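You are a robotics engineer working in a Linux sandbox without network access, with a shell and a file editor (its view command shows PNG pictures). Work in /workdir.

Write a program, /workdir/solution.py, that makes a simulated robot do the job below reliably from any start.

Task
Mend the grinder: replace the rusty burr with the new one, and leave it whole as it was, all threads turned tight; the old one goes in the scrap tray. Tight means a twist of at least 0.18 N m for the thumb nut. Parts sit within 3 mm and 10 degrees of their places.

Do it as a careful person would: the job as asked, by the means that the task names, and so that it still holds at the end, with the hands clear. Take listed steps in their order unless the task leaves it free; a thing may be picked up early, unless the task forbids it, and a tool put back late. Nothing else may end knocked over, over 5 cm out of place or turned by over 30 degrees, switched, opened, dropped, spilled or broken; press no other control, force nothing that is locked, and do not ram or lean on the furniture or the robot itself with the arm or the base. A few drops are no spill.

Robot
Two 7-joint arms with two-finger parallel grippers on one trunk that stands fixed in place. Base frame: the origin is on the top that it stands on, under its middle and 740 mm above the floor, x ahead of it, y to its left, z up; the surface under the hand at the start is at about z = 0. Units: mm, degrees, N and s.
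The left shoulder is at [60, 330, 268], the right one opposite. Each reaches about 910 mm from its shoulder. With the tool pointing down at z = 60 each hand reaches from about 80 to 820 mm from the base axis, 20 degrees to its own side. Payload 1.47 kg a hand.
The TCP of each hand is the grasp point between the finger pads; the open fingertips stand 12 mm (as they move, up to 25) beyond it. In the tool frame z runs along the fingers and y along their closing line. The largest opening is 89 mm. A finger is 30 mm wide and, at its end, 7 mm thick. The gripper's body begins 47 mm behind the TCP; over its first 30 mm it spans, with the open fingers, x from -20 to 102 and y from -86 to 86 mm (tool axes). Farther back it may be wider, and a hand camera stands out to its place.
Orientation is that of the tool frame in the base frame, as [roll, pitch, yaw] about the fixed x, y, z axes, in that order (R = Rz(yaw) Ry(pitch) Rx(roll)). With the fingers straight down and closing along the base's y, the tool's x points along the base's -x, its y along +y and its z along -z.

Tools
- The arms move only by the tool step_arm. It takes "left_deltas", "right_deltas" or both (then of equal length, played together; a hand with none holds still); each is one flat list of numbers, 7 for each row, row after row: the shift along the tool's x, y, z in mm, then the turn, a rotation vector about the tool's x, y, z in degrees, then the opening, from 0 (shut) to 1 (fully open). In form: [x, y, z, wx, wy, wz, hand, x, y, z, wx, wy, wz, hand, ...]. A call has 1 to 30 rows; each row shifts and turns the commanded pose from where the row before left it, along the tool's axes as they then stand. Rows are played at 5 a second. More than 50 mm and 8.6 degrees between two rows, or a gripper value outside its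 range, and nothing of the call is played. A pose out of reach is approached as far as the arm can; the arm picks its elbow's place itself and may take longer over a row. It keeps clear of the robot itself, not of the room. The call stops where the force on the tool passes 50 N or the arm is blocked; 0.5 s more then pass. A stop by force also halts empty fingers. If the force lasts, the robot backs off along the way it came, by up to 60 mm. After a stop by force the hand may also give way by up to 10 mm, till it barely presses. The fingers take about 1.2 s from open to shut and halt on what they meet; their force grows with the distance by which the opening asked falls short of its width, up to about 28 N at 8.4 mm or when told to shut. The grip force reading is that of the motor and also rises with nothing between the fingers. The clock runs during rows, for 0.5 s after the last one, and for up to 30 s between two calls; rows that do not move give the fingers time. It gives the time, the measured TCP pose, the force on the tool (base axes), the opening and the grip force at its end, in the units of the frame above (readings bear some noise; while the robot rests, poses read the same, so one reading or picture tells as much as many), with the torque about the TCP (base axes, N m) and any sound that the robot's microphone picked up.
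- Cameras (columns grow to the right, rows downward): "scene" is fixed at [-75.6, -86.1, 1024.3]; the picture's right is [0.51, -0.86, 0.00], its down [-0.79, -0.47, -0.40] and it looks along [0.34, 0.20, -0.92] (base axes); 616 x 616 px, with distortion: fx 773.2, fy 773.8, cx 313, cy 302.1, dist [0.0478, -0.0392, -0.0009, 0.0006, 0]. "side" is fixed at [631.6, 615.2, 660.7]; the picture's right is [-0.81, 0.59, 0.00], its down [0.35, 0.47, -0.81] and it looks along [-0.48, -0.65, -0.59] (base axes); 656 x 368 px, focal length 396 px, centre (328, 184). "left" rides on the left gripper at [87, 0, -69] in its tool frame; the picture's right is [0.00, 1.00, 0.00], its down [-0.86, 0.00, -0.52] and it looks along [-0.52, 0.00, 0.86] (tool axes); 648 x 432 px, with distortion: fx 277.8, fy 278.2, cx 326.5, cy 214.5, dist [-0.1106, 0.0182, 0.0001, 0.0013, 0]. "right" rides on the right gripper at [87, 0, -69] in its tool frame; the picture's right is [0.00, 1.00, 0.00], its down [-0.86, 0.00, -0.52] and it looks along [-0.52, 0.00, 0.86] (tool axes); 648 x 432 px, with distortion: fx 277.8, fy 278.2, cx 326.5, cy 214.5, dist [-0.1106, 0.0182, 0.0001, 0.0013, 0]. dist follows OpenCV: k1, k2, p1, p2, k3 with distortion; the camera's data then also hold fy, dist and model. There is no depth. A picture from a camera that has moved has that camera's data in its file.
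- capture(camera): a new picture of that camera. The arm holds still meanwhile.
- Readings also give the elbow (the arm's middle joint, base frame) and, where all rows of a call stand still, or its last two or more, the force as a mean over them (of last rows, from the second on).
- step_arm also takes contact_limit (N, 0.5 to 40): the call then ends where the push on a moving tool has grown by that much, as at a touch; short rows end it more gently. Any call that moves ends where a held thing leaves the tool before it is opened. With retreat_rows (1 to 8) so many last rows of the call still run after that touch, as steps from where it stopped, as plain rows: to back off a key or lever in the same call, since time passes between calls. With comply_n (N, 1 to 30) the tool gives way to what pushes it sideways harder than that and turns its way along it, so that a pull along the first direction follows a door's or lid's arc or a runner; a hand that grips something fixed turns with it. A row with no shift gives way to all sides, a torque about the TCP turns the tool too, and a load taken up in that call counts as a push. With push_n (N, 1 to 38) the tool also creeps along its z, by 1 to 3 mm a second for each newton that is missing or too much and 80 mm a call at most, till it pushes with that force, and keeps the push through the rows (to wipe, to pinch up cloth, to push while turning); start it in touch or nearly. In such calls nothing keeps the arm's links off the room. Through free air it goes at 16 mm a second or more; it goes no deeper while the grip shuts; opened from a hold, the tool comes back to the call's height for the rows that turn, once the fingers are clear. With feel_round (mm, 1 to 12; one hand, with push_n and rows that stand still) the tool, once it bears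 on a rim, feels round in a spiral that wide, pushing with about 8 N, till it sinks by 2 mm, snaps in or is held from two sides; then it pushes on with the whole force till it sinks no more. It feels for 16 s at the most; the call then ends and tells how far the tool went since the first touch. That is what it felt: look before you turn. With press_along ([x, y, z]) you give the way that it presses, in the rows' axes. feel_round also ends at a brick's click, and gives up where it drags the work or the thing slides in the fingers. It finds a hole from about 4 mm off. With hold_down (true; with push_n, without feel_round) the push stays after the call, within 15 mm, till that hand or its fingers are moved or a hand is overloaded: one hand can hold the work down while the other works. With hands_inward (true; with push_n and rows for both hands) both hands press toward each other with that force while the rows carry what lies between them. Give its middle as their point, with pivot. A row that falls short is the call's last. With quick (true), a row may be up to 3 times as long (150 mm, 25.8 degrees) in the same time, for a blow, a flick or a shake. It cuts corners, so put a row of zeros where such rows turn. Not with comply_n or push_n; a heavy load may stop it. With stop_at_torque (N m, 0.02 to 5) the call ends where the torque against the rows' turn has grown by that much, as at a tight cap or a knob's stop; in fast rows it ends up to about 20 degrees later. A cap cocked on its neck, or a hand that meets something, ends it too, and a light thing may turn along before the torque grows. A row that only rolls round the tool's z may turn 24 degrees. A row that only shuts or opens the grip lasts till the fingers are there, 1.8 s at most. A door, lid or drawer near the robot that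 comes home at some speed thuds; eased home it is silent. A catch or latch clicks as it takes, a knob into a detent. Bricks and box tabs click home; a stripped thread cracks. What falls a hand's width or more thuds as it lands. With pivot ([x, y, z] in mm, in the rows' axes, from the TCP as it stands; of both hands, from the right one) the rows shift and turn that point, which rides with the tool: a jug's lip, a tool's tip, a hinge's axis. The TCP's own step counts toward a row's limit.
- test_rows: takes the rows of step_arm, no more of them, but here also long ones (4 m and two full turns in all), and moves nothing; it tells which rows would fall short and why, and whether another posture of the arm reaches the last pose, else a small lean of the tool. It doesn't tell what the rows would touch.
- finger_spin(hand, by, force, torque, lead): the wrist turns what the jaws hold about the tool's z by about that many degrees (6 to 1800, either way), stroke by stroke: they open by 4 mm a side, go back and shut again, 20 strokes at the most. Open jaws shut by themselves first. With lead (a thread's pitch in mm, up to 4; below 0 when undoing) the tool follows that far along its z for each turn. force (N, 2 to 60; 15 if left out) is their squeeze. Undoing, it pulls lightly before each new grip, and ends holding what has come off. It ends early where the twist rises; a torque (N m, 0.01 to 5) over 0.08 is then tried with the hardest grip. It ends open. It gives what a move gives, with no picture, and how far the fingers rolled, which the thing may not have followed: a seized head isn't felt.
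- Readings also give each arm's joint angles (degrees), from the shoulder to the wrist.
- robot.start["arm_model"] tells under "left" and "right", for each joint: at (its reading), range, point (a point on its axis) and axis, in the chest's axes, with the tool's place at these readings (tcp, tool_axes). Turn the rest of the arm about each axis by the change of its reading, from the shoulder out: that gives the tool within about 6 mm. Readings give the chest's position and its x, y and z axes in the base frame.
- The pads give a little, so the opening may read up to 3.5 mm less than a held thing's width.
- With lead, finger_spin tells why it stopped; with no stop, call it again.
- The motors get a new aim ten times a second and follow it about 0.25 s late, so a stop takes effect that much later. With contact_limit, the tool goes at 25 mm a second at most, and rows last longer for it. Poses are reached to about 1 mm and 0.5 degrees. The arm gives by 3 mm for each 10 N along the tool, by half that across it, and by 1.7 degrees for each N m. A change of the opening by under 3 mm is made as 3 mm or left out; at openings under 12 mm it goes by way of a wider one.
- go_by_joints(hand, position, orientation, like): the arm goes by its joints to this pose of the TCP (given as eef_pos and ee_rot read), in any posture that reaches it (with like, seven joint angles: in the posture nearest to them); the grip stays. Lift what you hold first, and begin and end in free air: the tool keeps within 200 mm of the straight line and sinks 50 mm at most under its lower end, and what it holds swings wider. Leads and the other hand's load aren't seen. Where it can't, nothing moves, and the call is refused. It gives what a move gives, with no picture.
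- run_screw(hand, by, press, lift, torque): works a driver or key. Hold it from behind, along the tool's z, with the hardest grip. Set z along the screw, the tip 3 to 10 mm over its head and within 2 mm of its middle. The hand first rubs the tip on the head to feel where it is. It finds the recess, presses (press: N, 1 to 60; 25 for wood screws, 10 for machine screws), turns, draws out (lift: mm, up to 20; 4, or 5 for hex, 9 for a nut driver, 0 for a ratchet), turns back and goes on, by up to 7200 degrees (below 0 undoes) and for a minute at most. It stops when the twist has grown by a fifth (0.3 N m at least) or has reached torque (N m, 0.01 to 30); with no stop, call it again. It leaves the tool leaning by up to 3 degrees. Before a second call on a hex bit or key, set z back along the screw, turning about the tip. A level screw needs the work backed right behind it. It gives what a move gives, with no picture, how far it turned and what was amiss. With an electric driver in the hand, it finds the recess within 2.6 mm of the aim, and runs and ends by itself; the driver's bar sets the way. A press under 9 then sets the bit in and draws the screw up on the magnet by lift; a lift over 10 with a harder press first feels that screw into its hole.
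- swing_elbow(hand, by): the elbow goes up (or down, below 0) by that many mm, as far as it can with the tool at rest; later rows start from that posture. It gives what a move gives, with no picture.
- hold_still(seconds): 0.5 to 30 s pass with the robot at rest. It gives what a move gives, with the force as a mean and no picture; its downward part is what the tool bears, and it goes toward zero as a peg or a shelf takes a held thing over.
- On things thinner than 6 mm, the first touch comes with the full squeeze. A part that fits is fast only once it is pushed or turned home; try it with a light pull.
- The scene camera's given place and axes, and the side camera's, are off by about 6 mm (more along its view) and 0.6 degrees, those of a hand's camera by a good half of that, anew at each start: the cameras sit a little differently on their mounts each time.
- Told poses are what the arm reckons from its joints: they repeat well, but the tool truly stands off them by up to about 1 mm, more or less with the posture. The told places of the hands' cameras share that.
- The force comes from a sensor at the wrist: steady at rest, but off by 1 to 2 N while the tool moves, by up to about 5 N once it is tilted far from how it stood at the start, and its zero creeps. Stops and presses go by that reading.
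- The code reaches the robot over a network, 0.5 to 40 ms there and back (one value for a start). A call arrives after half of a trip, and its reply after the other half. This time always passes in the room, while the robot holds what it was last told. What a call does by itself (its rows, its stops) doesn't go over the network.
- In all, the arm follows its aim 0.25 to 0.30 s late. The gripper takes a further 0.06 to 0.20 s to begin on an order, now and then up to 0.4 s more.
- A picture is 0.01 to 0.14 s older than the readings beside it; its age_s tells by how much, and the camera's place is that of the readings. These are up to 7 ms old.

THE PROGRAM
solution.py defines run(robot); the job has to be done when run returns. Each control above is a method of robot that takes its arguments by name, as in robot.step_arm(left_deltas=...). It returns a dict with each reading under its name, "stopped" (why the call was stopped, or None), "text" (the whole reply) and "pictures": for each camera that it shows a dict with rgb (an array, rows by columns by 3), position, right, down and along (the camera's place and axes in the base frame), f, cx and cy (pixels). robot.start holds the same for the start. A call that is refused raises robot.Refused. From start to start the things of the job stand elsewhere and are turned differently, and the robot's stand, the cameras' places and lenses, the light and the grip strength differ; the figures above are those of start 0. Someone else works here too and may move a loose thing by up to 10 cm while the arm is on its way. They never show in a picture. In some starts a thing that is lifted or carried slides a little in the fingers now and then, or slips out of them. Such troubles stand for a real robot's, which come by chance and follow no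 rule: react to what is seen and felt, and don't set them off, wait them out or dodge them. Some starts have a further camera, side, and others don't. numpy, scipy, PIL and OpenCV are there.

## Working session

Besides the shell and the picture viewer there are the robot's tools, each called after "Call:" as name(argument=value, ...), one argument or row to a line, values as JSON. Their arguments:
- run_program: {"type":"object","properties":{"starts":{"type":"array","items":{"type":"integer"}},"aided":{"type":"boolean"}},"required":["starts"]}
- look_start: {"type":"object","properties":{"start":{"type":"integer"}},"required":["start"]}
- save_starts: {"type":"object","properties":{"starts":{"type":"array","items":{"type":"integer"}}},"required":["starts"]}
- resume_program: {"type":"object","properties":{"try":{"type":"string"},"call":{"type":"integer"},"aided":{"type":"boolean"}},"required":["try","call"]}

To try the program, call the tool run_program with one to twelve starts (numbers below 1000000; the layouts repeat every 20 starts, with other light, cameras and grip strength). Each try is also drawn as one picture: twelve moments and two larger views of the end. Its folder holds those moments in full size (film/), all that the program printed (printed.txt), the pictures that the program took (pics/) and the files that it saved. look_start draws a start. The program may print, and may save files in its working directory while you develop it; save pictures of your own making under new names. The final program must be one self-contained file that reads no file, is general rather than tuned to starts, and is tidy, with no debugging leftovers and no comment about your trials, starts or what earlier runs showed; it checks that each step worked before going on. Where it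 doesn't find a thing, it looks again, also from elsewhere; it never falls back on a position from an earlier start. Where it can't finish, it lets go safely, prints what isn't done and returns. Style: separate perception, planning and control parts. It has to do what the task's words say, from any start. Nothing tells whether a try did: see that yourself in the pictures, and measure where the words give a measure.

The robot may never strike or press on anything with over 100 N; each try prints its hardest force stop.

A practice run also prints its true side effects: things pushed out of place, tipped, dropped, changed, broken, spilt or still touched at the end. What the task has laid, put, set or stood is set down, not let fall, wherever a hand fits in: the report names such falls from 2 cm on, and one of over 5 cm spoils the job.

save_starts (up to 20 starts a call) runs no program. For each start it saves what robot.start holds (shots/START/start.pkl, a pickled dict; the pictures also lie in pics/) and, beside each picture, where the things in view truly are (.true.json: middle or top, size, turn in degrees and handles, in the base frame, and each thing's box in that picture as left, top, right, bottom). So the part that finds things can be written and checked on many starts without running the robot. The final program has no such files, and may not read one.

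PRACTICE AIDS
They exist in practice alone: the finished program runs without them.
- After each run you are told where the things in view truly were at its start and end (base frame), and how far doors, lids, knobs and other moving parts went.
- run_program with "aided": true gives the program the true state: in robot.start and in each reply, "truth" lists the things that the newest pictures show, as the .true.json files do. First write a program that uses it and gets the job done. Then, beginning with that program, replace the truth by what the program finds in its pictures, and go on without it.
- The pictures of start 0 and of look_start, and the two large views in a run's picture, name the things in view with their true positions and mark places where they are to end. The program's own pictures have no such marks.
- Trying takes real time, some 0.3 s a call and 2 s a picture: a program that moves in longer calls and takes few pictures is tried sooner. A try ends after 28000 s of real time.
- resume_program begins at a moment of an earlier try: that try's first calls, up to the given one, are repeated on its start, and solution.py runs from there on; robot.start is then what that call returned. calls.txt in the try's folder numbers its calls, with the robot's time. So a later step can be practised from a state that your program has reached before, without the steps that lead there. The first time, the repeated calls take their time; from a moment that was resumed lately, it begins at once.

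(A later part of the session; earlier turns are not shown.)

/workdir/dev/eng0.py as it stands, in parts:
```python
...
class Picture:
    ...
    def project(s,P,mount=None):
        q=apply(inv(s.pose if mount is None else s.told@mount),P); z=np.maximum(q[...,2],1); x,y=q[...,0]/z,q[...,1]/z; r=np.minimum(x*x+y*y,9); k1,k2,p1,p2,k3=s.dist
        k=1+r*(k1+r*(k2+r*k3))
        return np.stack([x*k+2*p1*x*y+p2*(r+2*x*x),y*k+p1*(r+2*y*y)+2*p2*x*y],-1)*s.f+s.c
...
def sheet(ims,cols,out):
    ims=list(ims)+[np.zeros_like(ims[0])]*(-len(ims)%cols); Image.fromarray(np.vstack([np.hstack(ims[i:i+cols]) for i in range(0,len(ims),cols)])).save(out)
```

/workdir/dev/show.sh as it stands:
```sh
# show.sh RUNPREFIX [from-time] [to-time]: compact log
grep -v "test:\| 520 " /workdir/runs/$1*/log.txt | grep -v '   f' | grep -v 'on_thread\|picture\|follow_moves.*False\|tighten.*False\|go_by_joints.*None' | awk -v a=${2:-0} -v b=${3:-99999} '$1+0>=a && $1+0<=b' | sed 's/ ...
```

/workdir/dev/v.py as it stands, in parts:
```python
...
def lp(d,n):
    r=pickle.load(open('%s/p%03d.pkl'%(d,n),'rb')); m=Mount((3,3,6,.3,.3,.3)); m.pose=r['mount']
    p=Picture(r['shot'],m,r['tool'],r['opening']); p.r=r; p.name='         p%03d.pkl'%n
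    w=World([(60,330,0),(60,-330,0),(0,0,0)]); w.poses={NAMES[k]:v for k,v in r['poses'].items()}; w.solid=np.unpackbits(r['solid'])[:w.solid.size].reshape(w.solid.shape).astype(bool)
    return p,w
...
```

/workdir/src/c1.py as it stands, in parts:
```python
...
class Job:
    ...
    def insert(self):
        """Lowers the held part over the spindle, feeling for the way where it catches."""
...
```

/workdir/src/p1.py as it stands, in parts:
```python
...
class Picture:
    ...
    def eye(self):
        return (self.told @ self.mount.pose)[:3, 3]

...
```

```bash
cd /workdir; W=175 bash dev/show.sh 035_start202 190 1000 | grep -v "reconcile\|^ *[0-9.]* sightings" | head -120; grep "test:" runs/035_start202/log.txt | sed 's/.*(row [0-9]*://' | cut -c1-60 | sed 's/[0-9.]\+/N/g' | sort | uniq -c | sort -rn | head
```

```text
 193 lower aside -> [340.1 149.8 28 y90 t180]
 195.4 confirm thumb nut pic8 [340.1 149.7 1 y-0 t0] -> [339.5 151.8 1 y0 t0] 0.85 true-seen [-0.5 -0.8 -0.8] yaw -91 tilt 0
 195.4 set_down aside -> None
 195.4 plan crank aside [340.1 149.8 72.3 y90 t180] -> Plan(aside hold[0 0 27 y-0 l0] n10)
 203.9 pick crank Plan(aside hold[0 0 27 y-0 l0] n10) -> True
 209.6 carry aside -> [280.3 109.7 27 y-0 t180]
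 209.6 confirm thumb nut pic9 [339.5 151.8 1 y0 t0] -> [338.3 149.8 1 y0 t0] 0.82 true-seen [ 0.7  1.2 -0.8] yaw -91 tilt 0
 209.6 confirm scrap tray pic9 [272.4 -37 0 y89 t0] -> [272.1 -38.1 0 y88 t0] 0.51 
 215.2 lower aside -> [280.3 109.7 27 y-0 t180]
 218.6 confirm crank pic10 [280.3 109.7 0 y180 t0] -> [280.8 109.8 0 y-179 t0] 0.74 true-seen [-0.7  0.7  0. ] yaw -179 tilt 0
 218.6 confirm thumb nut pic10 [339.5 151.8 1 y0 t0] -> [338.5 149.6 1 y0 t0] 0.82 true-seen [ 0.5  1.4 -0.8] yaw -91 tilt 0
 218.6 confirm scrap tray pic10 [272.4 -37 0 y89 t0] -> [273.4 -38.7 0 y90 t0] 0.37 
 218.6 set_down aside -> None
 218.6 plan lid aside [280.3 109.7 71.8 y-0 t180] -> Plan(aside hold[0 0 46 y-90 l0] n9)
 229.1 pick lid Plan(aside hold[0 0 46 y-90 l0] n9) -> True
 236.3 carry aside -> [419.2 -69.8 46 y-30 t180]
 236.3 confirm thumb nut pic11 [339.5 151.8 1 y0 t0] -> [341.5 146.2 1 y0 t0] 0.76 true-seen [-2.5  4.8 -0.8] yaw -91 tilt 0
 241.7 lower aside -> [419.2 -69.8 46 y-30 t180]
 244.9 confirm lid pic12 [420.1 -70.3 0 y-120 t0] -> [417.8 -71.1 0 y-120 t0] 0.70 true-seen [ 0.2  0.1 -0.3] yaw -120 tilt 0
 244.9 set_down aside -> None
 244.9 plan rusty burr tray [419.2 -69.8 90.7 y-30 t180] -> Plan(tray hold[0 0 68 y-90 l0] n15)
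 255.2 pick rusty burr Plan(tray hold[0 0 68 y-90 l0] n15) -> True
 263.6 carry tray -> [272.6 -37.2 72 y-31 t180]
 263.6 confirm crank pic13 [280.8 109.8 0 y-179 t0] -> [279.5 107.4 0 y180 t0] 0.55 true-seen [0.7 2.6 0. ] yaw -179 tilt 0
 263.6 confirm thumb nut pic13 [339.5 151.8 1 y0 t0] -> [337.6 147.3 1 y0 t0] 0.86 true-seen [ 1.4  3.7 -0.8] yaw -91 tilt 0
 263.6 confirm scrap tray pic13 [272.4 -37 0 y89 t0] -> [267.9 -38.9 0 y90 t0] 0.47 
 269.1 lower tray -> [272.6 -37.2 72 y-31 t180]
 272.9 confirm rusty burr pic14 [272.4 -37 4 y-121 t0] -> [272.6 -37.9 4 y-121 t0] 0.81 true-seen [-0.6  0.9 -0.1] yaw -121 tilt 0
 272.9 confirm thumb nut pic14 [339.5 151.8 1 y0 t0] -> [338.3 147.4 1 y0 t0] 0.86 true-seen [ 0.7  3.6 -0.8] yaw -91 tilt 0
 272.9 confirm scrap tray pic14 [272.4 -37 0 y89 t0] -> [268.3 -36.5 0 y90 t0] 0.44 
 272.9 set_down tray -> None
 272.9 plan new burr seat [272.6 -37.2 117.3 y-31 t180] -> Plan(aside hold[-4.7 -1.2 60.8 y15 l16] n37)
 296.7 confirm new burr pic15 [88 222 0 y49 t0] -> [86.4 221.3 0 y51 t0] 0.65 true-seen [ 0.6  0.7 -0.1] yaw 141 tilt 0
 296.7 confirm crank pic15 [280.8 109.8 0 y-179 t0] -> [277.1 112.4 0 y-179 t0] 0.62 true-seen [ 3.1 -2.   0. ] yaw -179 tilt 0
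 296.7 confirm thumb nut pic15 [339.5 151.8 1 y0 t0] -> [333.4 152.7 1 y0 t0] 0.86 true-seen [ 5.6 -1.7 -0.8] yaw -91 tilt 0
 301.4 pick new burr Plan(aside hold[-4.7 -1.2 60.8 y15 l16] n37) -> True
 305.5 carry aside -> [375.9 70.8 61 y165 t164]
 305.5 confirm rusty burr pic16 [272.6 -37.9 4 y-121 t0] -> [273.7 -35.6 4 y-109 t0] 0.62 true-seen [-1.7 -1.4 -0.1] yaw -121 tilt 0
 305.5 confirm lid pic16 [417.8 -71.1 0 y-120 t0] -> [418.3 -69.7 0 y-120 t0] 0.80 true-seen [-0.3 -1.3 -0.3] yaw -120 tilt 0
 305.5 confirm thumb nut pic16 [339.5 151.8 1 y0 t0] -> [340.5 149.2 1 y0 t0] 0.78 true-seen [-1.5  1.8 -0.8] yaw -91 tilt 0
 311 lower aside -> [375.9 70.8 61 y165 t164]
 314.4 confirm new burr pic17 [380.1 69.7 0 y-30 t0] -> [380 69.1 0 y-30 t0] 0.61 true-seen [ 1.  -0.1 -0.1] yaw 60 tilt 0
 314.4 confirm rusty burr pic17 [272.6 -37.9 4 y-121 t0] -> [274.5 -35.6 4 y-121 t0] 0.47 true-seen [-2.5 -1.4 -0.1] yaw -121 tilt 0
 314.4 confirm lid pic17 [417.8 -71.1 0 y-120 t0] -> [417.2 -68.2 0 y-120 t0] 0.78 true-seen [ 0.8 -2.8 -0.3] yaw -120 tilt 0
 314.4 confirm thumb nut pic17 [339.5 151.8 1 y0 t0] -> [340.1 149.2 1 y0 t0] 0.81 true-seen [-1.1  1.8 -0.8] yaw -91 tilt 0
 314.4 set_down aside -> None
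 314.4 plan new burr seat [363.9 74 104.4 y165 t164] -> Plan(seat hold[0 0 68 y-0 l0] n4)
 317.9 confirm new burr pic18 [380 69.1 0 y-30 t0] -> [380.7 69 0 y-31 t0] 0.64 true-seen [ 0.3 -0.  -0.1] yaw 60 tilt 0
 317.9 confirm rusty burr pic18 [272.6 -37.9 4 y-121 t0] -> [274.4 -34 4 y-121 t0] 0.84 true-seen [-2.4 -3.  -0.1] yaw -121 tilt 0
 317.9 confirm lid pic18 [417.8 -71.1 0 y-120 t0] -> None 0.30 
 317.9 confirm thumb nut pic18 [339.5 151.8 1 y0 t0] -> [340.4 149.3 1 y0 t0] 0.87 true-seen [-1.4  1.7 -0.8] yaw -91 tilt 0
 317.9 confirm scrap tray pic18 [272.4 -37 0 y89 t0] -> [270.8 -37.1 0 y90 t0] 0.43 
 323.1 pick new burr Plan(seat hold[0 0 68 y-0 l0] n4) -> True
 326.2 carry seat -> [220.5 269.7 134 y180 t180]
 340.6 insert -> None
 340.6 plan lid seat [220.5 269.7 249.3 y180 t180] -> Plan(seat hold[0 0 46 y90 l0] n15)
 345.4 confirm lid pic19 [417.8 -71.1 0 y-120 t0] -> [418 -71.5 0 y-120 t0] 0.73 true-seen [-0.   0.5 -0.3] yaw -120 tilt 0
 349.8 pick lid Plan(seat hold[0 0 46 y90 l0] n15) -> True
 349.8 carry seat RAISED Mishap('there is no way to its place')
 349.8 insert RAISED Mishap('there is no way to its place')
 354.5 carry aside -> [120.1 9.5 46 y90 t180]
 354.5 confirm rusty burr pic20 [272.6 -37.9 4 y-121 t0] -> [268.2 -35.9 4 y-124 t0] 0.85 true-seen [ 3.8 -1.1 -0.1] yaw -121 tilt 0
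 354.5 confirm crank pic20 [280.8 109.8 0 y-179 t0] -> [276.9 108.3 0 y-179 t0] 0.80 true-seen [3.3 2.3 0. ] yaw -179 tilt 0
 354.5 confirm scrap tray pic20 [272.4 -37 0 y89 t0] -> [270.1 -37.5 0 y89 t0] 0.48 
 360.1 lower aside -> [120.1 9.5 46 y90 t180]
 363.3 confirm lid pic21 [120.1 9.7 0 y180 t0] -> [119.5 8.6 0 y-180 t0] 0.71 true-seen [ 0.5  0.4 -0.3] yaw 180 tilt 0
 363.3 confirm rusty burr pic21 [272.6 -37.9 4 y-121 t0] -> [268.5 -36 4 y-121 t0] 0.87 true-seen [ 3.5 -1.  -0.1] yaw -121 tilt 0
 363.3 confirm crank pic21 [280.8 109.8 0 y-179 t0] -> [278 108.1 0 y-179 t0] 0.54 true-seen [2.2 2.3 0. ] yaw -179 tilt 0
 363.3 confirm scrap tray pic21 [272.4 -37 0 y89 t0] -> [271.1 -38.7 0 y90 t0] 0.42 
 363.3 set_down aside -> None
 363.3 free_hand -> None
 363.3 plan lid seat [120.1 9.5 91.2 y90 t180] -> Plan(seat hold[0 0 46 y135 l0] n10)
 372.1 confirm lid pic22 [119.5 8.6 0 y-180 t0] -> None 0.07 
 372.1 confirm crank pic22 [280.8 109.8 0 y-179 t0] -> [278.1 108.3 0 y-179 t0] 0.79 true-seen [2.  2.3 0. ] yaw -179 tilt 0
 372.1 confirm thumb nut pic22 [339.5 151.8 1 y0 t0] -> [336.4 149.1 1 y0 t0] 0.61 true-seen [ 2.6  1.9 -0.8] yaw -91 tilt 0
 372.1 pick lid Plan(seat hold[0 0 46 y135 l0] n10) RAISED Mishap('it is not where it was')
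 374.6 free_hand -> None
 387.3 examine lid [109.6 -48 0 y-0 t0] -> (0.71 [108.5 -47.6 0 y-180 t0])
 387.3 find lid -> None
 387.3 plan lid seat [109.6 -48 170 y-70 t180] -> Plan(aside hold[-0.6 -2.4 46.3 y75 l8] n22)
 404.9 confirm lid pic27 [108.5 -47.6 0 y-180 t0] -> [108.3 -47.8 0 y-180 t0] 0.74 true-seen [ 0.7  0.8 -0.3] yaw 177 tilt 0
 404.9 confirm rusty burr pic27 [272.6 -37.9 4 y-121 t0] -> [269.5 -38 4 y-121 t0] 0.40 true-seen [ 2.5  1.  -0.1] yaw -121 tilt 0
 404.9 confirm scrap tray pic27 [272.4 -37 0 y89 t0] -> None 0.29 
 412.8 pick lid Plan(aside hold[-0.6 -2.4 46.3 y75 l8] n22) -> True
 415.5 carry aside RAISED Mishap('it slipped from the fingers')
 415.5 lower aside RAISED Mishap('it slipped from the fingers')
 415.5 set_down aside RAISED Mishap('it slipped from the fingers')
 418.6 free_hand -> None
 429 examine lid [114.3 -4.8 0 y-0 t0] -> (0.77 [113.4 -4.9 0 y-153 t0])
 429 find lid -> None
 429 plan lid seat [114.3 -4.8 161.6 y-69 t180] -> Plan(seat hold[0 0 46 y90 l0] n27)
 442.9 confirm lid pic32 [113.4 -4.9 0 y-153 t0] -> [113.6 -4.8 0 y-153 t0] 0.74 true-seen [ 0.4 -0.2 -0.3] yaw -178 tilt 0
 442.9 confirm rusty burr pic32 [272.6 -37.9 4 y-121 t0] -> None 0.30 
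 442.9 confirm crank pic32 [280.8 109.8 0 y-179 t0] -> [277.8 108.2 0 y-179 t0] 0.75 true-seen [2.3 2.4 0. ] yaw -179 tilt 0
 449.3 pick lid Plan(seat hold[0 0 46 y90 l0] n27) -> True
 451.8 carry seat RAISED Mishap('it slipped from the fingers')
 451.8 insert RAISED Mishap('it slipped from the fingers')
 454.9 free_hand -> None
 466.9 examine lid [110 -9.8 0 y-0 t0] -> (0.70 [109 -9.4 0 y-130 t0])
 466.9 find lid -> None
 466.9 plan lid seat [110 -9.8 170 y-69 t180] -> Plan(seat hold[0 0 46 y90 l0] n35)
 483.4 confirm lid pic37 [109 -9.4 0 y-130 t0] -> None 0.34 
 483.4 confirm crank pic37 [280.8 109.8 0 y-179 t0] -> [277.6 108.1 0 y-179 t0] 0.81 true-seen [2.6 2.5 0. ] yaw -179 tilt 0
 483.4 confirm thumb nut pic37 [339.5 151.8 1 y0 t0] -> [335.8 148.9 1 y0 t0] 0.61 true-seen [ 3.2  2.1 -0.8] yaw -91 tilt 0
 483.4 pick lid Plan(seat hold[0 0 46 y90 l0] n35) RAISED Mishap('it is not where it was')
 486.5 free_hand -> None
 500 examine lid [109.7 -9.5 0 y-0 t0] -> (0.70 [109.1 -9.3 0 y-130 t0])
 500 find lid -> None
 500 plan lid seat [109.7 -9.5 170 y-69 t180] -> Plan(seat hold[0 0 46 y90 l0] n35)
 516.8 confirm lid pic42 [109.1 -9.3 0 y-130 t0] -> None 0.35 
 516.8 confirm crank pic42 [280.8 109.8 0 y-179 t0] -> [277.7 108 0 y-179 t0] 0.81 true-seen [2.5 2.6 0. ] yaw -179 tilt 0
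 516.8 confirm thumb nut pic42 [339.5 151.8 1 y0 t0] -> [336.1 148.8 1 y0 t0] 0.63 true-seen [ 2.9  2.2 -0.8] yaw -91 tilt 0
 516.8 pick lid Plan(seat hold[0 0 46 y90 l0] n35) RAISED Mishap('it is not where it was')
 519.9 free_hand -> None
 532.4 examine lid [110.2 -9.7 0 y-0 t0] -> (0.70 [109.2 -9.4 0 y-130 t0])
 532.4 find lid -> None
 532.4 plan lid seat [110.2 -9.7 170 y-69 t180] -> Plan(seat hold[0 0 46 y90 l0] n35)
 549.5 confirm lid pic47 [109.2 -9.4 0 y-130 t0] -> None 0.35 
 549.5 confirm crank pic47 [280.8 109.8 0 y-179 t0] -> [278.2 108 0 y-179 t0] 0.79 true-seen [2.  2.6 0. ] yaw -179 tilt 0
 549.5 confirm thumb nut pic47 [339.5 151.8 1 y0 t0] -> [336.5 148.8 1 y0 t0] 0.60 true-seen [ 2.5  2.2 -0.8] yaw -91 tilt 0
   1029  the arm would meet the robot's body; short by N mm and N
    190  the arm would meet the other arm; short by N mm and N 
     52  the arm would meet the other arm; short by N mm and N d
     30  joint N, N at its end (N is at the shoulder); short by N
     27  joint N at its end (N is at the shoulder); short by N mm
      7  joint N, N at its end (N is at the shoulder); short by N 
      4  the arm would meet the other arm; short by N mm and N
      4  the arm is stretched; short by N mm and N degrees; ano
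      1  joint N at its end (N is at the shoulder); short by N mm 
```

```bash
cd /workdir; W=175 bash dev/show.sh 035_start202 549 1100 | grep  "pick\|plan\|confirm lid\|carry\|insert" | head -50; python dev/v.py 035_start202 37 32 22 15; grep "test:" runs/035_start202/log.txt | sed -n '100p;500p;1200p'
```

```text
 549.5 confirm lid pic47 [109.2 -9.4 0 y-130 t0] -> None 0.35 
 549.5 pick lid Plan(seat hold[0 0 46 y90 l0] n35) RAISED Mishap('it is not where it was')
 565.9 plan lid seat [109.9 -9.7 170 y-69 t180] -> Plan(seat hold[0 0 46 y90 l0] n35)
 582.7 confirm lid pic52 [109.2 -9.4 0 y-130 t0] -> None 0.34 
 582.7 pick lid Plan(seat hold[0 0 46 y90 l0] n35) RAISED Mishap('it is not where it was')
 598.4 plan lid seat [109.9 -9.8 170 y-69 t180] -> Plan(seat hold[0 0 46 y90 l0] n35)
 615.2 confirm lid pic57 [109 -9.4 0 y-130 t0] -> None 0.35 
 615.2 pick lid Plan(seat hold[0 0 46 y90 l0] n35) RAISED Mishap('it is not where it was')
 631.3 plan lid seat [110 -9.9 170 y-69 t180] -> Plan(seat hold[0 0 46 y90 l0] n35)
 648.3 confirm lid pic62 [109.3 -9.3 0 y-130 t0] -> None 0.34 
 648.3 pick lid Plan(seat hold[0 0 46 y90 l0] n35) RAISED Mishap('it is not where it was')
 664.1 plan lid seat [110.1 -9.7 170 y-69 t180] -> Plan(seat hold[0 0 46 y90 l0] n35)
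 681.3 confirm lid pic67 [109.2 -9.4 0 y-130 t0] -> None 0.35 
 681.3 pick lid Plan(seat hold[0 0 46 y90 l0] n35) RAISED Mishap('it is not where it was')
 697.1 plan lid seat [110 -9.8 170 y-69 t180] -> Plan(seat hold[0 0 46 y90 l0] n35)
 714.3 confirm lid pic72 [109.1 -9.4 0 y-130 t0] -> None 0.35 
 714.3 pick lid Plan(seat hold[0 0 46 y90 l0] n35) RAISED Mishap('it is not where it was')
 730.3 plan lid seat [110.2 -9.8 170 y-69 t180] -> Plan(seat hold[0 0 46 y90 l0] n35)
 747.2 confirm lid pic77 [109.2 -9.5 0 y-130 t0] -> None 0.34 
 747.2 pick lid Plan(seat hold[0 0 46 y90 l0] n35) RAISED Mishap('it is not where it was')
 763.7 plan lid seat [109.9 -9.4 170 y-69 t180] -> Plan(seat hold[0 0 46 y90 l0] n35)
 781 confirm lid pic82 [109.2 -9.5 0 y-130 t0] -> None 0.35 
 781 pick lid Plan(seat hold[0 0 46 y90 l0] n35) RAISED Mishap('it is not where it was')
 796.8 plan lid seat [110.8 -9.6 161.6 y-69 t180] -> Plan(seat hold[0 0 46 y90 l0] n35)
 814.8 confirm lid pic87 [109.1 -9.4 0 y-130 t0] -> [109.4 -9.4 0 y-130 t0] 0.36 true-seen [-0.4  0.4 -0.3] yaw -169 tilt 0
 821.9 pick lid Plan(seat hold[0 0 46 y90 l0] n35) -> True
 827.5 carry seat -> [220.4 270 160 y-135 t180]
 837.4 insert -> None
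 837.4 plan crank seat [220.4 270 249.5 y-135 t180] -> Plan(seat hold[0 0 27 y-0 l0] n33)
 854.3 pick crank Plan(seat hold[0 0 27 y-0 l0] n33) -> True
 857.8 carry seat -> [220.1 269.3 177 y90 t180]
 867 insert -> None
 867 plan thumb nut seat [220.1 269.3 250 y90 t180] -> Plan(seat hold[0 0 27 y-90 l0] n9)
 876.3 pick thumb nut Plan(seat hold[0 0 27 y-90 l0] n9) -> True
 880 carry seat -> [220.8 269.7 191 y-0 t180]
 272.9       test: right hand would fall short: row 16, 17 (row 16: the arm would meet the robot's body; short by 16.0 mm and 11.0 degrees; no clear posture reaches the last pos
 387.3       test: right hand would fall short: row 14 (row 14: the arm would meet the robot's body; short by 15.0 mm and 2.0 degrees; another posture of the arm reaches the
 763.7       test: right hand would fall short: row 18, 19 (row 18: the arm would meet the robot's body; short by 17.0 mm and 0.0 degrees; another posture of the arm reaches the
```

View /tmp/v.png

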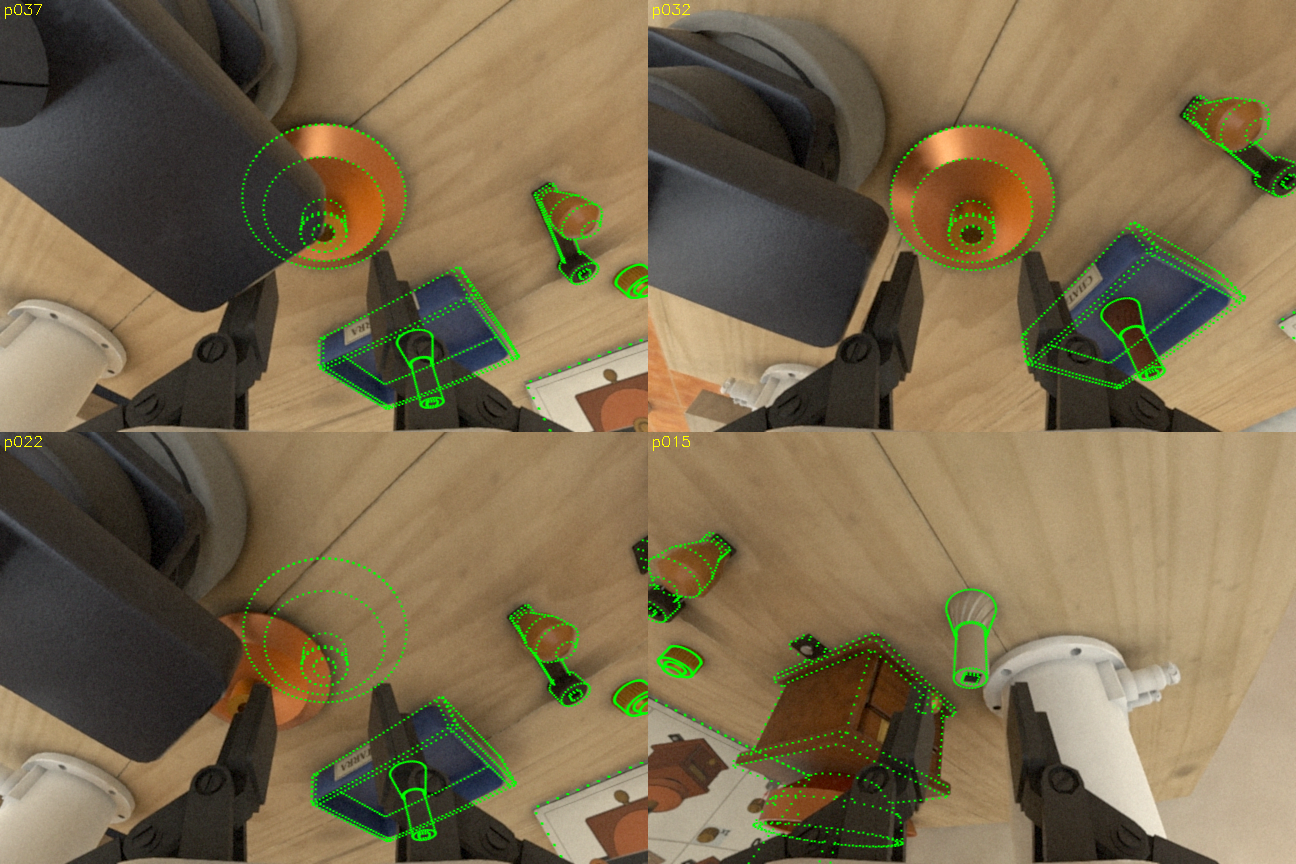

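```bash
cd /workdir; cat dev/lib.py | head -40; cat > dev/t16.py <<'E'
import sys; sys.path.insert(0,'/workdir/dev')
from v import *
d='/workdir/runs/035_start202'
ims=[]
for n in range(1,45):
    p,w=lp(d,n); q=p.project(np.array([30.,0,80]))
    if 40<q[0]<600 and 40<q[1]<380: print(n,p.eye.round(0),q.round(0))
E
python dev/t16.py
```

```text
import os
for _f in os.environ.get('SRC','g1 s1 m1 p1 p2 n1 c1').split(): exec(compile(open('/workdir/src/%s.py'%_f).read(),_f,'exec'))
import pickle,glob,json,time,sys
from PIL import Image
PARTS={'nut':NUT,'crank':CRANK,'lid':LID,'old':OLD_BURR,'new':NEW_BURR,'tray':TRAY}
N={'nut':'thumb nut','crank':'grinder crank','lid':'hopper lid','old':'rusty burr','new':'new burr','tray':'scrap tray'}
def load(f,mounts=None):
    r=pickle.load(open(f,'rb')); k,p=list(r['pictures'].items())[0]; m=(mounts if mounts is not None else {}).setdefault(k,Mount((3,3,6,.3,.3,.3) if k!='scene' else (5,5,10,.6,.6,.6)))
    h=r.get('hand'); P=Picture(p,m,frame(h[1],h[2]),h[3]) if h and h[0]==k else Picture(p,m); P.rep=r; P.cam=k; P.name=f; return P
def overlay(pic,items,size=300,pad=1.3,text=''):
    uvs=[];ws=[]
    for shape,pose in items:
        P,T,W=shape.outline(apply(inv(pose),pic.eye)); uvs.append(pic.project(apply(pose,P))); ws.append(W)
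    uv=np.vstack(uvs); W=np.concatenate(ws); c=(uv.max(0)+uv.min(0))/2; h=min((uv.max(0)-uv.min(0)).max()/2*pad+3,400); k=size/2/h
    A=np.array([[k,0,size/2-k*c[0]],[0,k,size/2-k*c[1]]],float); im=cv2.warpAffine(pic.rgb,A,(size,size),flags=cv2.INTER_CUBIC); im=np.uint8(255*(im/255.)**.8)
    for q,w in zip(uv*k+A[:,2],W): cv2.circle(im,tuple(np.int32(q*16).tolist()),14,(0,255,0) if w==1 else (0,200,255),-1,cv2.LINE_AA,4)
    cv2.putText(im,getattr(pic,'name','')[9:-4]+' '+text,(3,12),0,.4,(255,255,0),1); return im
def sheet(ims,cols,out):
    ims=list(ims)+[np.zeros_like(ims[0])]*(-len(ims)%cols); Image.fromarray(np.vstack([np.hstack(ims[i:i+cols]) for i in range(0,len(ims),cols)])).save(out)
def true_pose(t,k): R=turn(UP,t['yaw']); return frame(np.array(t['centre'])-R@PARTS[k].shape.middle*[1,1,1],R) if k!='tray' else frame((*t['top'][:2],0),R)
def calib(d):
    M={}; cal=[load(f,M) for f in sorted(glob.glob(d+'/*cal.pkl'))]; G0=frame((*cal[0].rep['all']['thumb nut']['centre'][:2],0),turn(UP,-90)); W=grinder_with((LID,CRANK,NUT))
    V=[(p,p.hidden()) for p in cal]; G=fit(W.shape,shifted(G0,[4,-4,0]),V,(10,10,.01,.01,.01,5),10,cal[0].mount); G=fit(W.shape,G,V,(3,3,.01,.01,.01,2),3,cal[0].mount)
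    sc=load(glob.glob(d+'/01_scene.pkl')[0],M); g=fit(W.shape,G,[(sc,sc.hidden())],[.01]*6,14,sc.mount)
    return M,G,G0
2 [391.  66. 470.] [194. 237.]
3 [252. 354. 319.] [250. 358.]
6 [179. 343. 320.] [ 70. 253.]
20 [120.  95. 184.] [153. 268.]
21 [121.  95. 156.] [121. 309.]
22 [ 60.  70. 156.] [100. 166.]
23 [ 65.  74. 326.] [238. 100.]
24 [ 56.  18. 235.] [264.  48.]
25 [184.  -7. 235.] [213. 256.]
26 [ 137. -130.  236.] [396. 284.]
27 [136.  50. 144.] [ 92. 265.]
28 [ 99. 106. 326.] [225. 155.]
29 [ 93.  77. 226.] [187. 169.]
30 [199.   1. 227.] [306. 303.]
31 [142. -86. 227.] [435. 253.]
32 [ 76.  71. 156.] [109. 205.]
33 [ 56.  60. 325.] [253.  90.]
34 [ 54.  55. 235.] [224. 106.]
35 [184.  33. 235.] [259. 276.]
36 [138. -91. 235.] [422. 251.]
37 [ 45.  46. 157.] [167. 129.]
38 [ 54.  55. 325.] [260.  89.]
39 [ 55.  54. 235.] [224. 105.]
40 [185.  33. 235.] [256. 277.]
41 [140. -91. 235.] [422. 252.]
42 [ 45.  46. 156.] [165. 128.]
43 [ 56.  55. 325.] [258.  86.]
44 [ 57.  55. 235.] [222. 103.]
```

```bash
cd /workdir; cat > dev/t16.py <<'E'
import sys; sys.path.insert(0,'/workdir/dev')
from v import *
d='/workdir/runs/035_start202'
ims=[]
def box(im,p,lo,hi,c):
    C=np.array(list(product(*zip(lo,hi))),float)
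    for i in range(8):
        for j in range(i):
            if (C[i]!=C[j]).sum()==1:
                q=p.project(np.linspace(C[i],C[j],20))
                cv2.polylines(im,[np.int32(q)],False,c,1,cv2.LINE_AA)
for n in map(int,sys.argv[1].split(',')):
    p,w=lp(d,n); im=np.uint8(255*(p.rgb/255.)**.6).copy()
    for b in eval(sys.argv[2]): box(im,p,*b,(0,255,0))
    for u in range(0,648,100): cv2.putText(im,str(u),(u,425),0,.35,(255,255,0),1); im[427:,u]=255
    for u in range(0,432,100): cv2.putText(im,str(u),(6,u+4),0,.35,(255,255,0),1); im[u,:5]=255
    ims.append(im)
sheet(ims,2,'/tmp/v.png')
E
python dev/t16.py 2,28,30,31 "[((-50,-50,0),(50,50,0.1))]"
```

```text
(no output)
```

View /tmp/v.png

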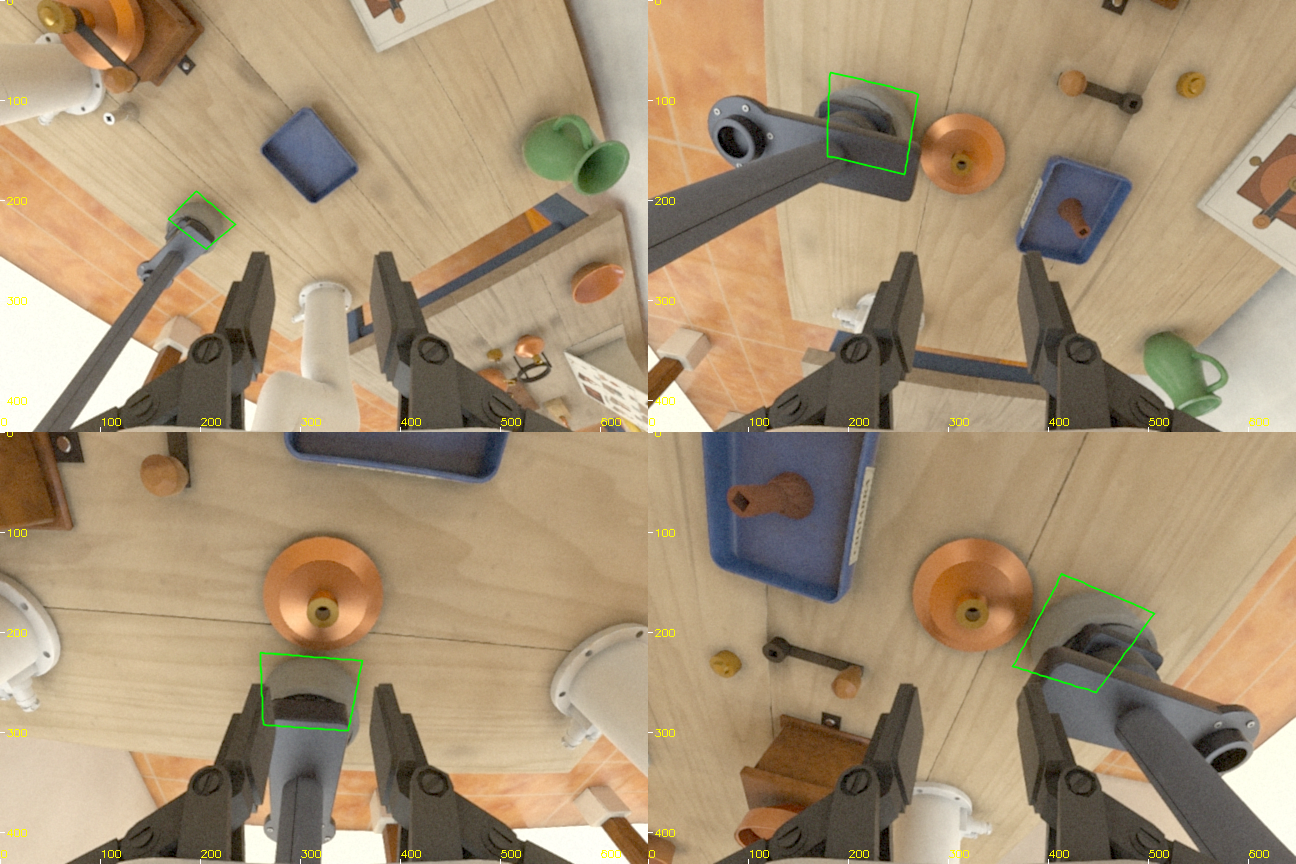

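```bash
cd /workdir; cat > dev/t17.py <<'E'
import sys; sys.path.insert(0,'/workdir/dev')
from v import *
from scipy.optimize import least_squares
d='/workdir/runs/035_start202'
def tri(obs):
    P={n:lp(d,n)[0] for n,_ in obs}
    r=least_squares(lambda x:np.concatenate([P[n].project(x)-np.array(q) for n,q in obs]),[30,0,80.]); print(r.x.round(0),r.fun.round(0))
tri([(28,(272,147)),(30,(274,290)),(31,(381,250))])
tri([(28,(263,202)),(30,(348,291)),(31,(412,222))])
E
python dev/t17.py; python dev/t16.py 28,30,31,37 "[((-95,-28,92),(52,28,104)),((-12,-12,100),(12,12,300)),((20,290,0),(100,370,1)),((-2,268,0),(122,392,0.1))]"
```

```text
[64. 17. 86.] [-10.   2.   9. -16.   1.  15.]
[ 72. -27. 103.] [-4. -0.  2. -1. -2.  1.]
```

View /tmp/v.png

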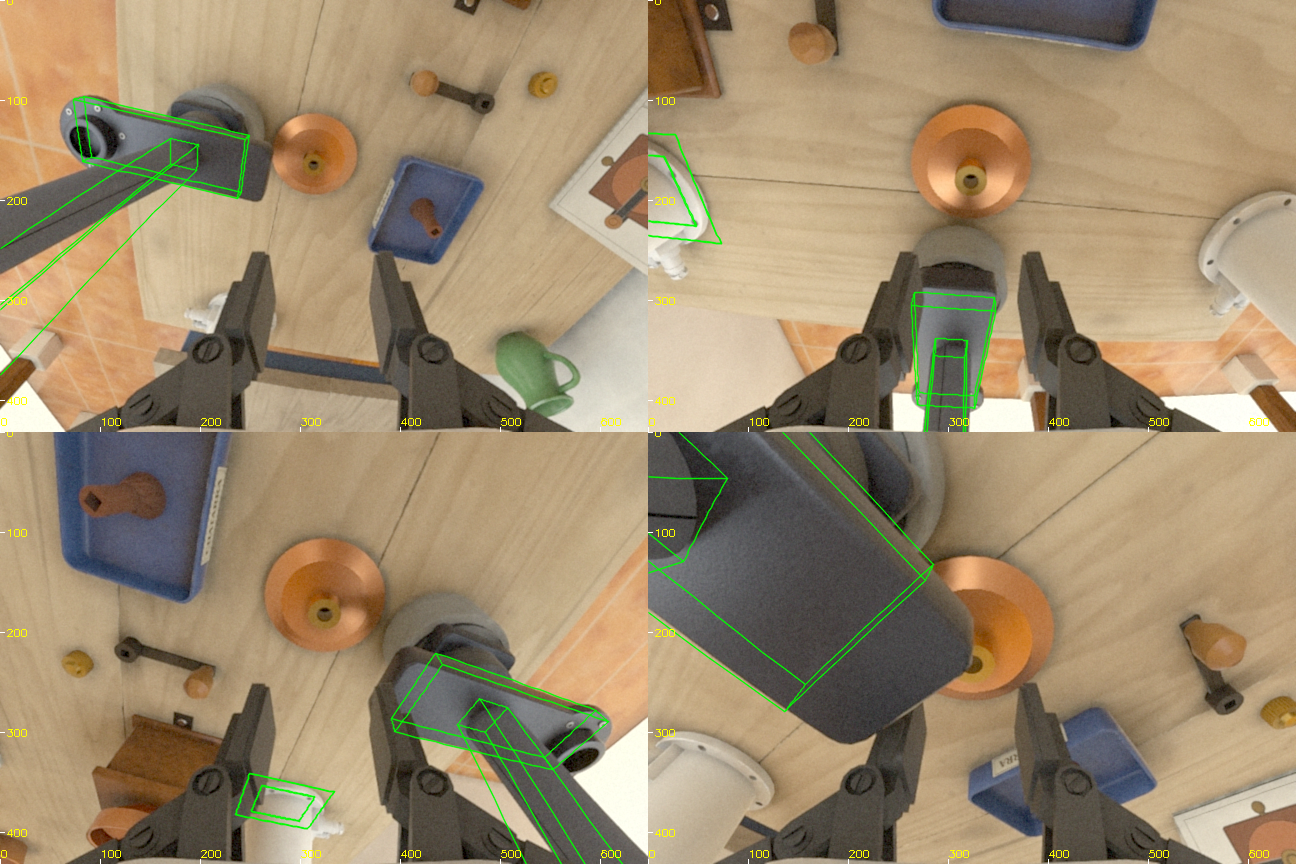

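```bash
cd /workdir; grep "test:" runs/035_start202/log.txt | awk '$1=="349.8"' | cut -c30-200 | sort | uniq -c | sort -rn | head -8; echo; grep -B3 -A3 "^ 349.8 pick" runs/035_start202/log.txt | cut -c1-200; echo; grep "test:" runs/035_start202/log.txt | awk '$1=="272.9"' | sed 's/.*(row [0-9]*://' | cut -c1-130 | sed 's/[0-9]\+\.[0-9]/N/g' | sort | uniq -c | sort -rn | head; cat dev/lay.py | head -30; python dev/lay.py 2>/dev/null | head -24
```

```text
      2 uld fall short: row 9, 10, 11, 12, 13, 14, 15, 16 (row 9: joint 1 at its end (1 is at the shoulder); short by 27.0 mm and 1.0 degrees; another posture of the arm reach
      1 uld fall short: row 9, 10, 11, 12, 13, 14, 15, 16 (row 9: joint 1 at its end (1 is at the shoulder); short by 42.0 mm and 5.0 degrees; another posture of the arm reach
      1 uld fall short: row 9, 10, 11, 12, 13, 14, 15, 16 (row 9: joint 1 at its end (1 is at the shoulder); short by 28.0 mm and 3.0 degrees; another posture of the arm reach
      1 t: row 14, 15, 16, 17, 18, 19, 20, 21, 22, 23, 24 (row 14: joint 1 at its end (1 is at the shoulder); short by 26.0 mm and 7.0 degrees; another posture of the arm reach
      1 short: row 10, 11, 12, 13, 14, 15, 16, 17, 18, 19 (row 10: joint 1 at its end (1 is at the shoulder); short by 9.0 mm and 2.0 degrees; another posture of the arm reache
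      1 ld fall short: row 23, 24, 25, 26, 27, 28, 29, 30 (row 23: joint 1 at its end (1 is at the shoulder); short by 25.0 mm and 2.0 degrees; another posture of the arm reach
      1 ld fall short: row 22, 23, 24, 25, 26, 27, 28, 29 (row 22: joint 1 at its end (1 is at the shoulder); short by 23.0 mm and 1.0 degrees; another posture of the arm reach
      1 ld fall short: row 17, 18, 19, 20, 21, 22, 23, 24 (row 17: joint 1 at its end (1 is at the shoulder); short by 26.0 mm and 2.0 degrees; another posture of the arm reach

 346.6    f1  [418.0 -71.2 75.8 y-30 l0] err [-0.   0.3 -0.2] F [ 0.2 -0.6  0. ] Tz -0.01 w 43.7  
 348.4    f6 {'contact_limit': 6} [418.1 -71.4 46.1 y-30 l0] err [0.1 0.1 0.1] F [ 0.1 -0.4 -0.2] Tz -0.01 w 43.7  
 349.8    f1  [418.2 -71.5 46.2 y-30 l0] err [0.2 0.  0.2] F [ 0.  -0.7  0. ] Tz -0.01 w 24.9  
 349.8 pick lid Plan(seat hold[0.0 -0.0 46.0 y90 l0] n15) -> True cpu0.3
 349.8       test: ht hand would fall short: row 9, 10, 11, 12, 13, 14, 15, 16 (row 9: joint 1 at its end (1 is at the shoulder); short by 27.0 mm and 1.0 degrees; another posture of the arm reach
 349.8       test: t hand would fall short: row 11, 12, 13, 14, 15, 16, 17, 18 (row 11: joint 1 at its end (1 is at the shoulder); short by 27.0 mm and 1.0 degrees; another posture of the arm reach
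 349.8       test: would fall short: row 9, 10, 11, 12, 13, 14, 15, 16, 17, 18 (row 9: joint 1 at its end (1 is at the shoulder); short by 23.0 mm and 1.0 degrees; another posture of the arm reach

    172  the arm would meet the other arm; short by N mm and N degrees; no clear posture reaches the last pose fr
     37  the arm would meet the robot's body; short by N mm and N degrees; no clear posture reaches the last pose
     34  the arm would meet the other arm; short by N mm and N degrees; no clear posture reaches the last pose fro
      5  the arm would meet the robot's body; short by N mm and N degrees; no clear posture reaches the last pose 
      4  the arm would meet the robot's body; short by N mm and N degrees; no clear posture reaches the last pos
      4  the arm would meet the other arm; short by N mm and N degrees; no clear posture reaches the last pose f
import json,glob,numpy as np,pickle
for s in range(20):
    T={}
    for f in glob.glob(f'shots/{s}/pics/*.true.json'):
        for t in json.load(open(f))['things']: T.setdefault(t['name'],{}).update(t)
    g=np.array(T['thumb nut']['centre'][:2]); b=np.array(T['new burr']['centre'][:2]); t=np.array(T['scrap tray']['top'][:2]); l=T.get('grinder leaflet',dict(centre=[0,0],yaw=0))
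    L=np.array([60,330]);R=np.array([60,-330]); n=np.linalg.norm
    st=pickle.load(open(f'shots/{s}/start.pkl','rb'))
    print(s,'g',g,'b',b,'t',t,int(T['scrap tray']['yaw']),'leaf',l['centre'][:2],l['yaw'],'| L',[int(n(x-L)) for x in(g,b,t)],'R',[int(n(x-R)) for x in(g,b,t)],'gb',int(n(g-b)), np.round(st['left_eef_pos']),np.round(st['right_eef_pos']), [k for k in T if k not in('thumb nut','new burr','scrap tray','grinder leaflet','hopper lid','grinder crank','grounds drawer')])
print(st['arm_model'])
0 g [270. 120.] b [150. -14.] t [ 251. -123.] 88 leaf [534.0, 61.0] -101.0 | L [296, 355, 491] R [496, 328, 281] gb 179 [363. 286. 367.] [382. -88. 465.] []
1 g [170. 120.] b [200. -36.] t [ 220. -190.] -90 leaf [488.0, 35.0] -100.0 | L [237, 391, 544] R [463, 325, 212] gb 158 [335. 203. 411.] [ 373. -120.  451.] []
2 g [220. 270.] b [ 87. 222.] t [270. -40.] -90 leaf [576.0, 212.0] -98.0 | L [170, 111, 425] R [620, 552, 358] gb 141 [436. 483. 400.] [316.  56. 430.] []
3 g [270. 120.] b [345.  -3.] t [209. -38.] 20 leaf [612.0, 162.0] -87.0 | L [296, 438, 397] R [496, 433, 327] gb 144 [327. 216. 366.] [385. -75. 407.] []
4 g [220. 170.] b [387.  89.] t [ 270. -140.] -90 leaf [570.0, 44.0] -93.0 | L [226, 406, 514] R [524, 531, 283] gb 185 [239. 688. 398.] [389. -46. 446.] []
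5 g [220. 270.] b [289. 107.] t [270. -40.] -90 leaf [498.0, 150.0] -96.0 | L [170, 319, 425] R [620, 493, 358] gb 177 [350. 461. 429.] [319.  35. 464.] []
6 g [270. 270.] b [362. 110.] t [320. -40.] -90 leaf [0, 0] 0 | L [218, 373, 452] R [635, 533, 389] gb 184 [315. 378. 436.] [ 434. -330.  357.] ['porch pitcher']
7 g [270.  70.] b [342. -24.] t [ 320. -240.] -90 leaf [541.0, 113.0] -100.0 | L [334, 452, 626] R [451, 416, 275] gb 118 [365. 142. 448.] [ 356. -163.  444.] []
8 g [220.  70.] b [328.  22.] t [ 270. -240.] -90 leaf [482.0, 28.0] -93.0 | L [305, 408, 607] R [430, 442, 228] gb 118 [362. 149. 425.] [ 372. -121.  380.] []
9 g [270. 120.] b [382. 133.] t [314. -73.] -26 leaf [569.0, 145.0] -77.0 | L [296, 377, 476] R [496, 563, 361] gb 112 [324. 220. 414.] [390. -33. 459.] []
10 g [270. 170.] b [240.  38.] t [ 320. -140.] -90 leaf [522.0, 264.0] -107.0 | L [264, 343, 537] R [542, 409, 322] gb 135 [353. 299. 417.] [392.  -0. 420.] []
11 g [220. 170.] b [182.   9.] t [ 270. -140.] -90 leaf [489.0, 184.0] -91.0 | L [226, 343, 514] R [524, 360, 283] gb 165 [369. 380. 370.] [391.  -5. 395.] []
12 g [270.  70.] b [131. 136.] t [ 320. -240.] -90 leaf [601.0, 120.0] -102.0 | L [334, 206, 626] R [451, 471, 275] gb 153 [405. 225. 432.] [ 367. -138.  421.] []
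13 g [220.  70.] b [335.  76.] t [ 270. -240.] -90 leaf [521.0, 17.0] -78.0 | L [305, 374, 607] R [430, 490, 228] gb 115 [368. 133. 379.] [ 363. -147.  475.] []
14 g [270. 120.] b [228. -32.] t [ 320. -190.] -90 leaf [529.0, 166.0] -78.0 | L [296, 399, 581] R [496, 342, 295] gb 157 [330. 211. 400.] [ 374. -114.  426.] []
15 g [270. 120.] b [152. -15.] t [ 320. -190.] -90 leaf [576.0, 102.0] -108.0 | L [296, 357, 581] R [496, 328, 295] gb 179 [382. 261. 422.] [457. -76. 451.] []
16 g [270. 120.] b [362. -42.] t [211. -43.] 61 leaf [583.0, 28.0] -106.0 | L [296, 479, 402] R [496, 417, 324] gb 186 [398. 237. 454.] [388. -53. 422.] []
17 g [270. 170.] b [246.  11.] t [ 320. -140.] -90 leaf [508.0, 306.0] -92.0 | L [264, 369, 537] R [542, 388, 322] gb 160 [285. 268. 448.] [320. -11. 475.] []
18 g [220. 120.] b [174. -20.] t [323. -83.] 63 leaf [572.0, 70.0] -87.0 | L [264, 368, 489] R [477, 330, 360] gb 147 [312. 236. 449.] [457. -75. 426.] []
19 g [220. 120.] b [105. -11.] t [ 259. -122.] -21 leaf [507.0, 255.0] -110.0 | L [264, 343, 493] R [477, 322, 287] gb 174 [298. 254. 394.] [387. -58. 422.] []
{'left': {'at': [73.12, -52.21, -27.4, 123.06, -22.09, 104.71, -130.39], 'range': [[-175.0, 175.0], [-116.0, 118.0], [-175.0, 175.0], [-3.0, 181.0], [-175.0, 175.0], [-95.0, 178.0], [-175.0, 175.0]], 'point': [[60.0, 330.0, 0.0], [60.0, 330.0, 0.0], [-7.2, 551.6, 179.6], [24.2, 531.3, 216.4], [249.2, 311.7, 372.8], [249.2, 311.7, 372.8], [298.4, 253.8, 275.8]], 'axis': [[0.0, 0.0, -1.0], [0.9569, 0.2904, 0.0], [0.2295, -0.7563, -0.6127], [0.7677, 0.5276, -0.3637], [-0.6266, 0.7368, -0.2539], [0.7617, 0.6479, 0.0001], [0.0001, -0.0002, 1.0]], 'slides': [False, False, False, False, False, False, False], 'tcp': [298.4, 253.8, 126.0], 'tool_axes': [[-1.0, 0.0001, 0.0001], [0.0001, 1.0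, 0.0002], [-0.0001, 0.0002, -1.0]]}, 'right': {'at': [35.13, -7.41, 4.14, 93.04, 0.55, 94.4, -140.69], 'range': [[-175.0, 175.0], [-116.0, 118.0], [-175.0, 175.0], [-3.0, 181.0], [-175.0, 175.0], [-95.0, 178.0], [-175.0, 175.0]], 'point': [[60.0, -330.0, 0.0], [60.0, -330.0, 0.0], [29.1, -351.7, 290.6], [69.4, -318.8, 297.3], [328.8, -105.7, 400.6], [328.8, -105.7, 400.6], [387.5, -57.7, 303.5]], 'axis': [[0.0, 0.0, 1.0], [-0.5754, 0.8179, 0.0], [-0.1055, -0.0742, 0.9917], [-0.6324, 0.7746, -0.0093], [0.7719, 0.6312, 0.0758], [-0.633, 0.7741, 0.0002], [-0.0008, -0.0004, -1.0]], 'slides': [False, False, False, False, False, False, False], 'tcp': [387.4, -57.7, 153.7], 'tool_axes': [[-1.0, 0.0007, 0.0008], [0.0007, 1.0, -0.0004], [-0.0008, -0.0004, -1.0]]}}
```

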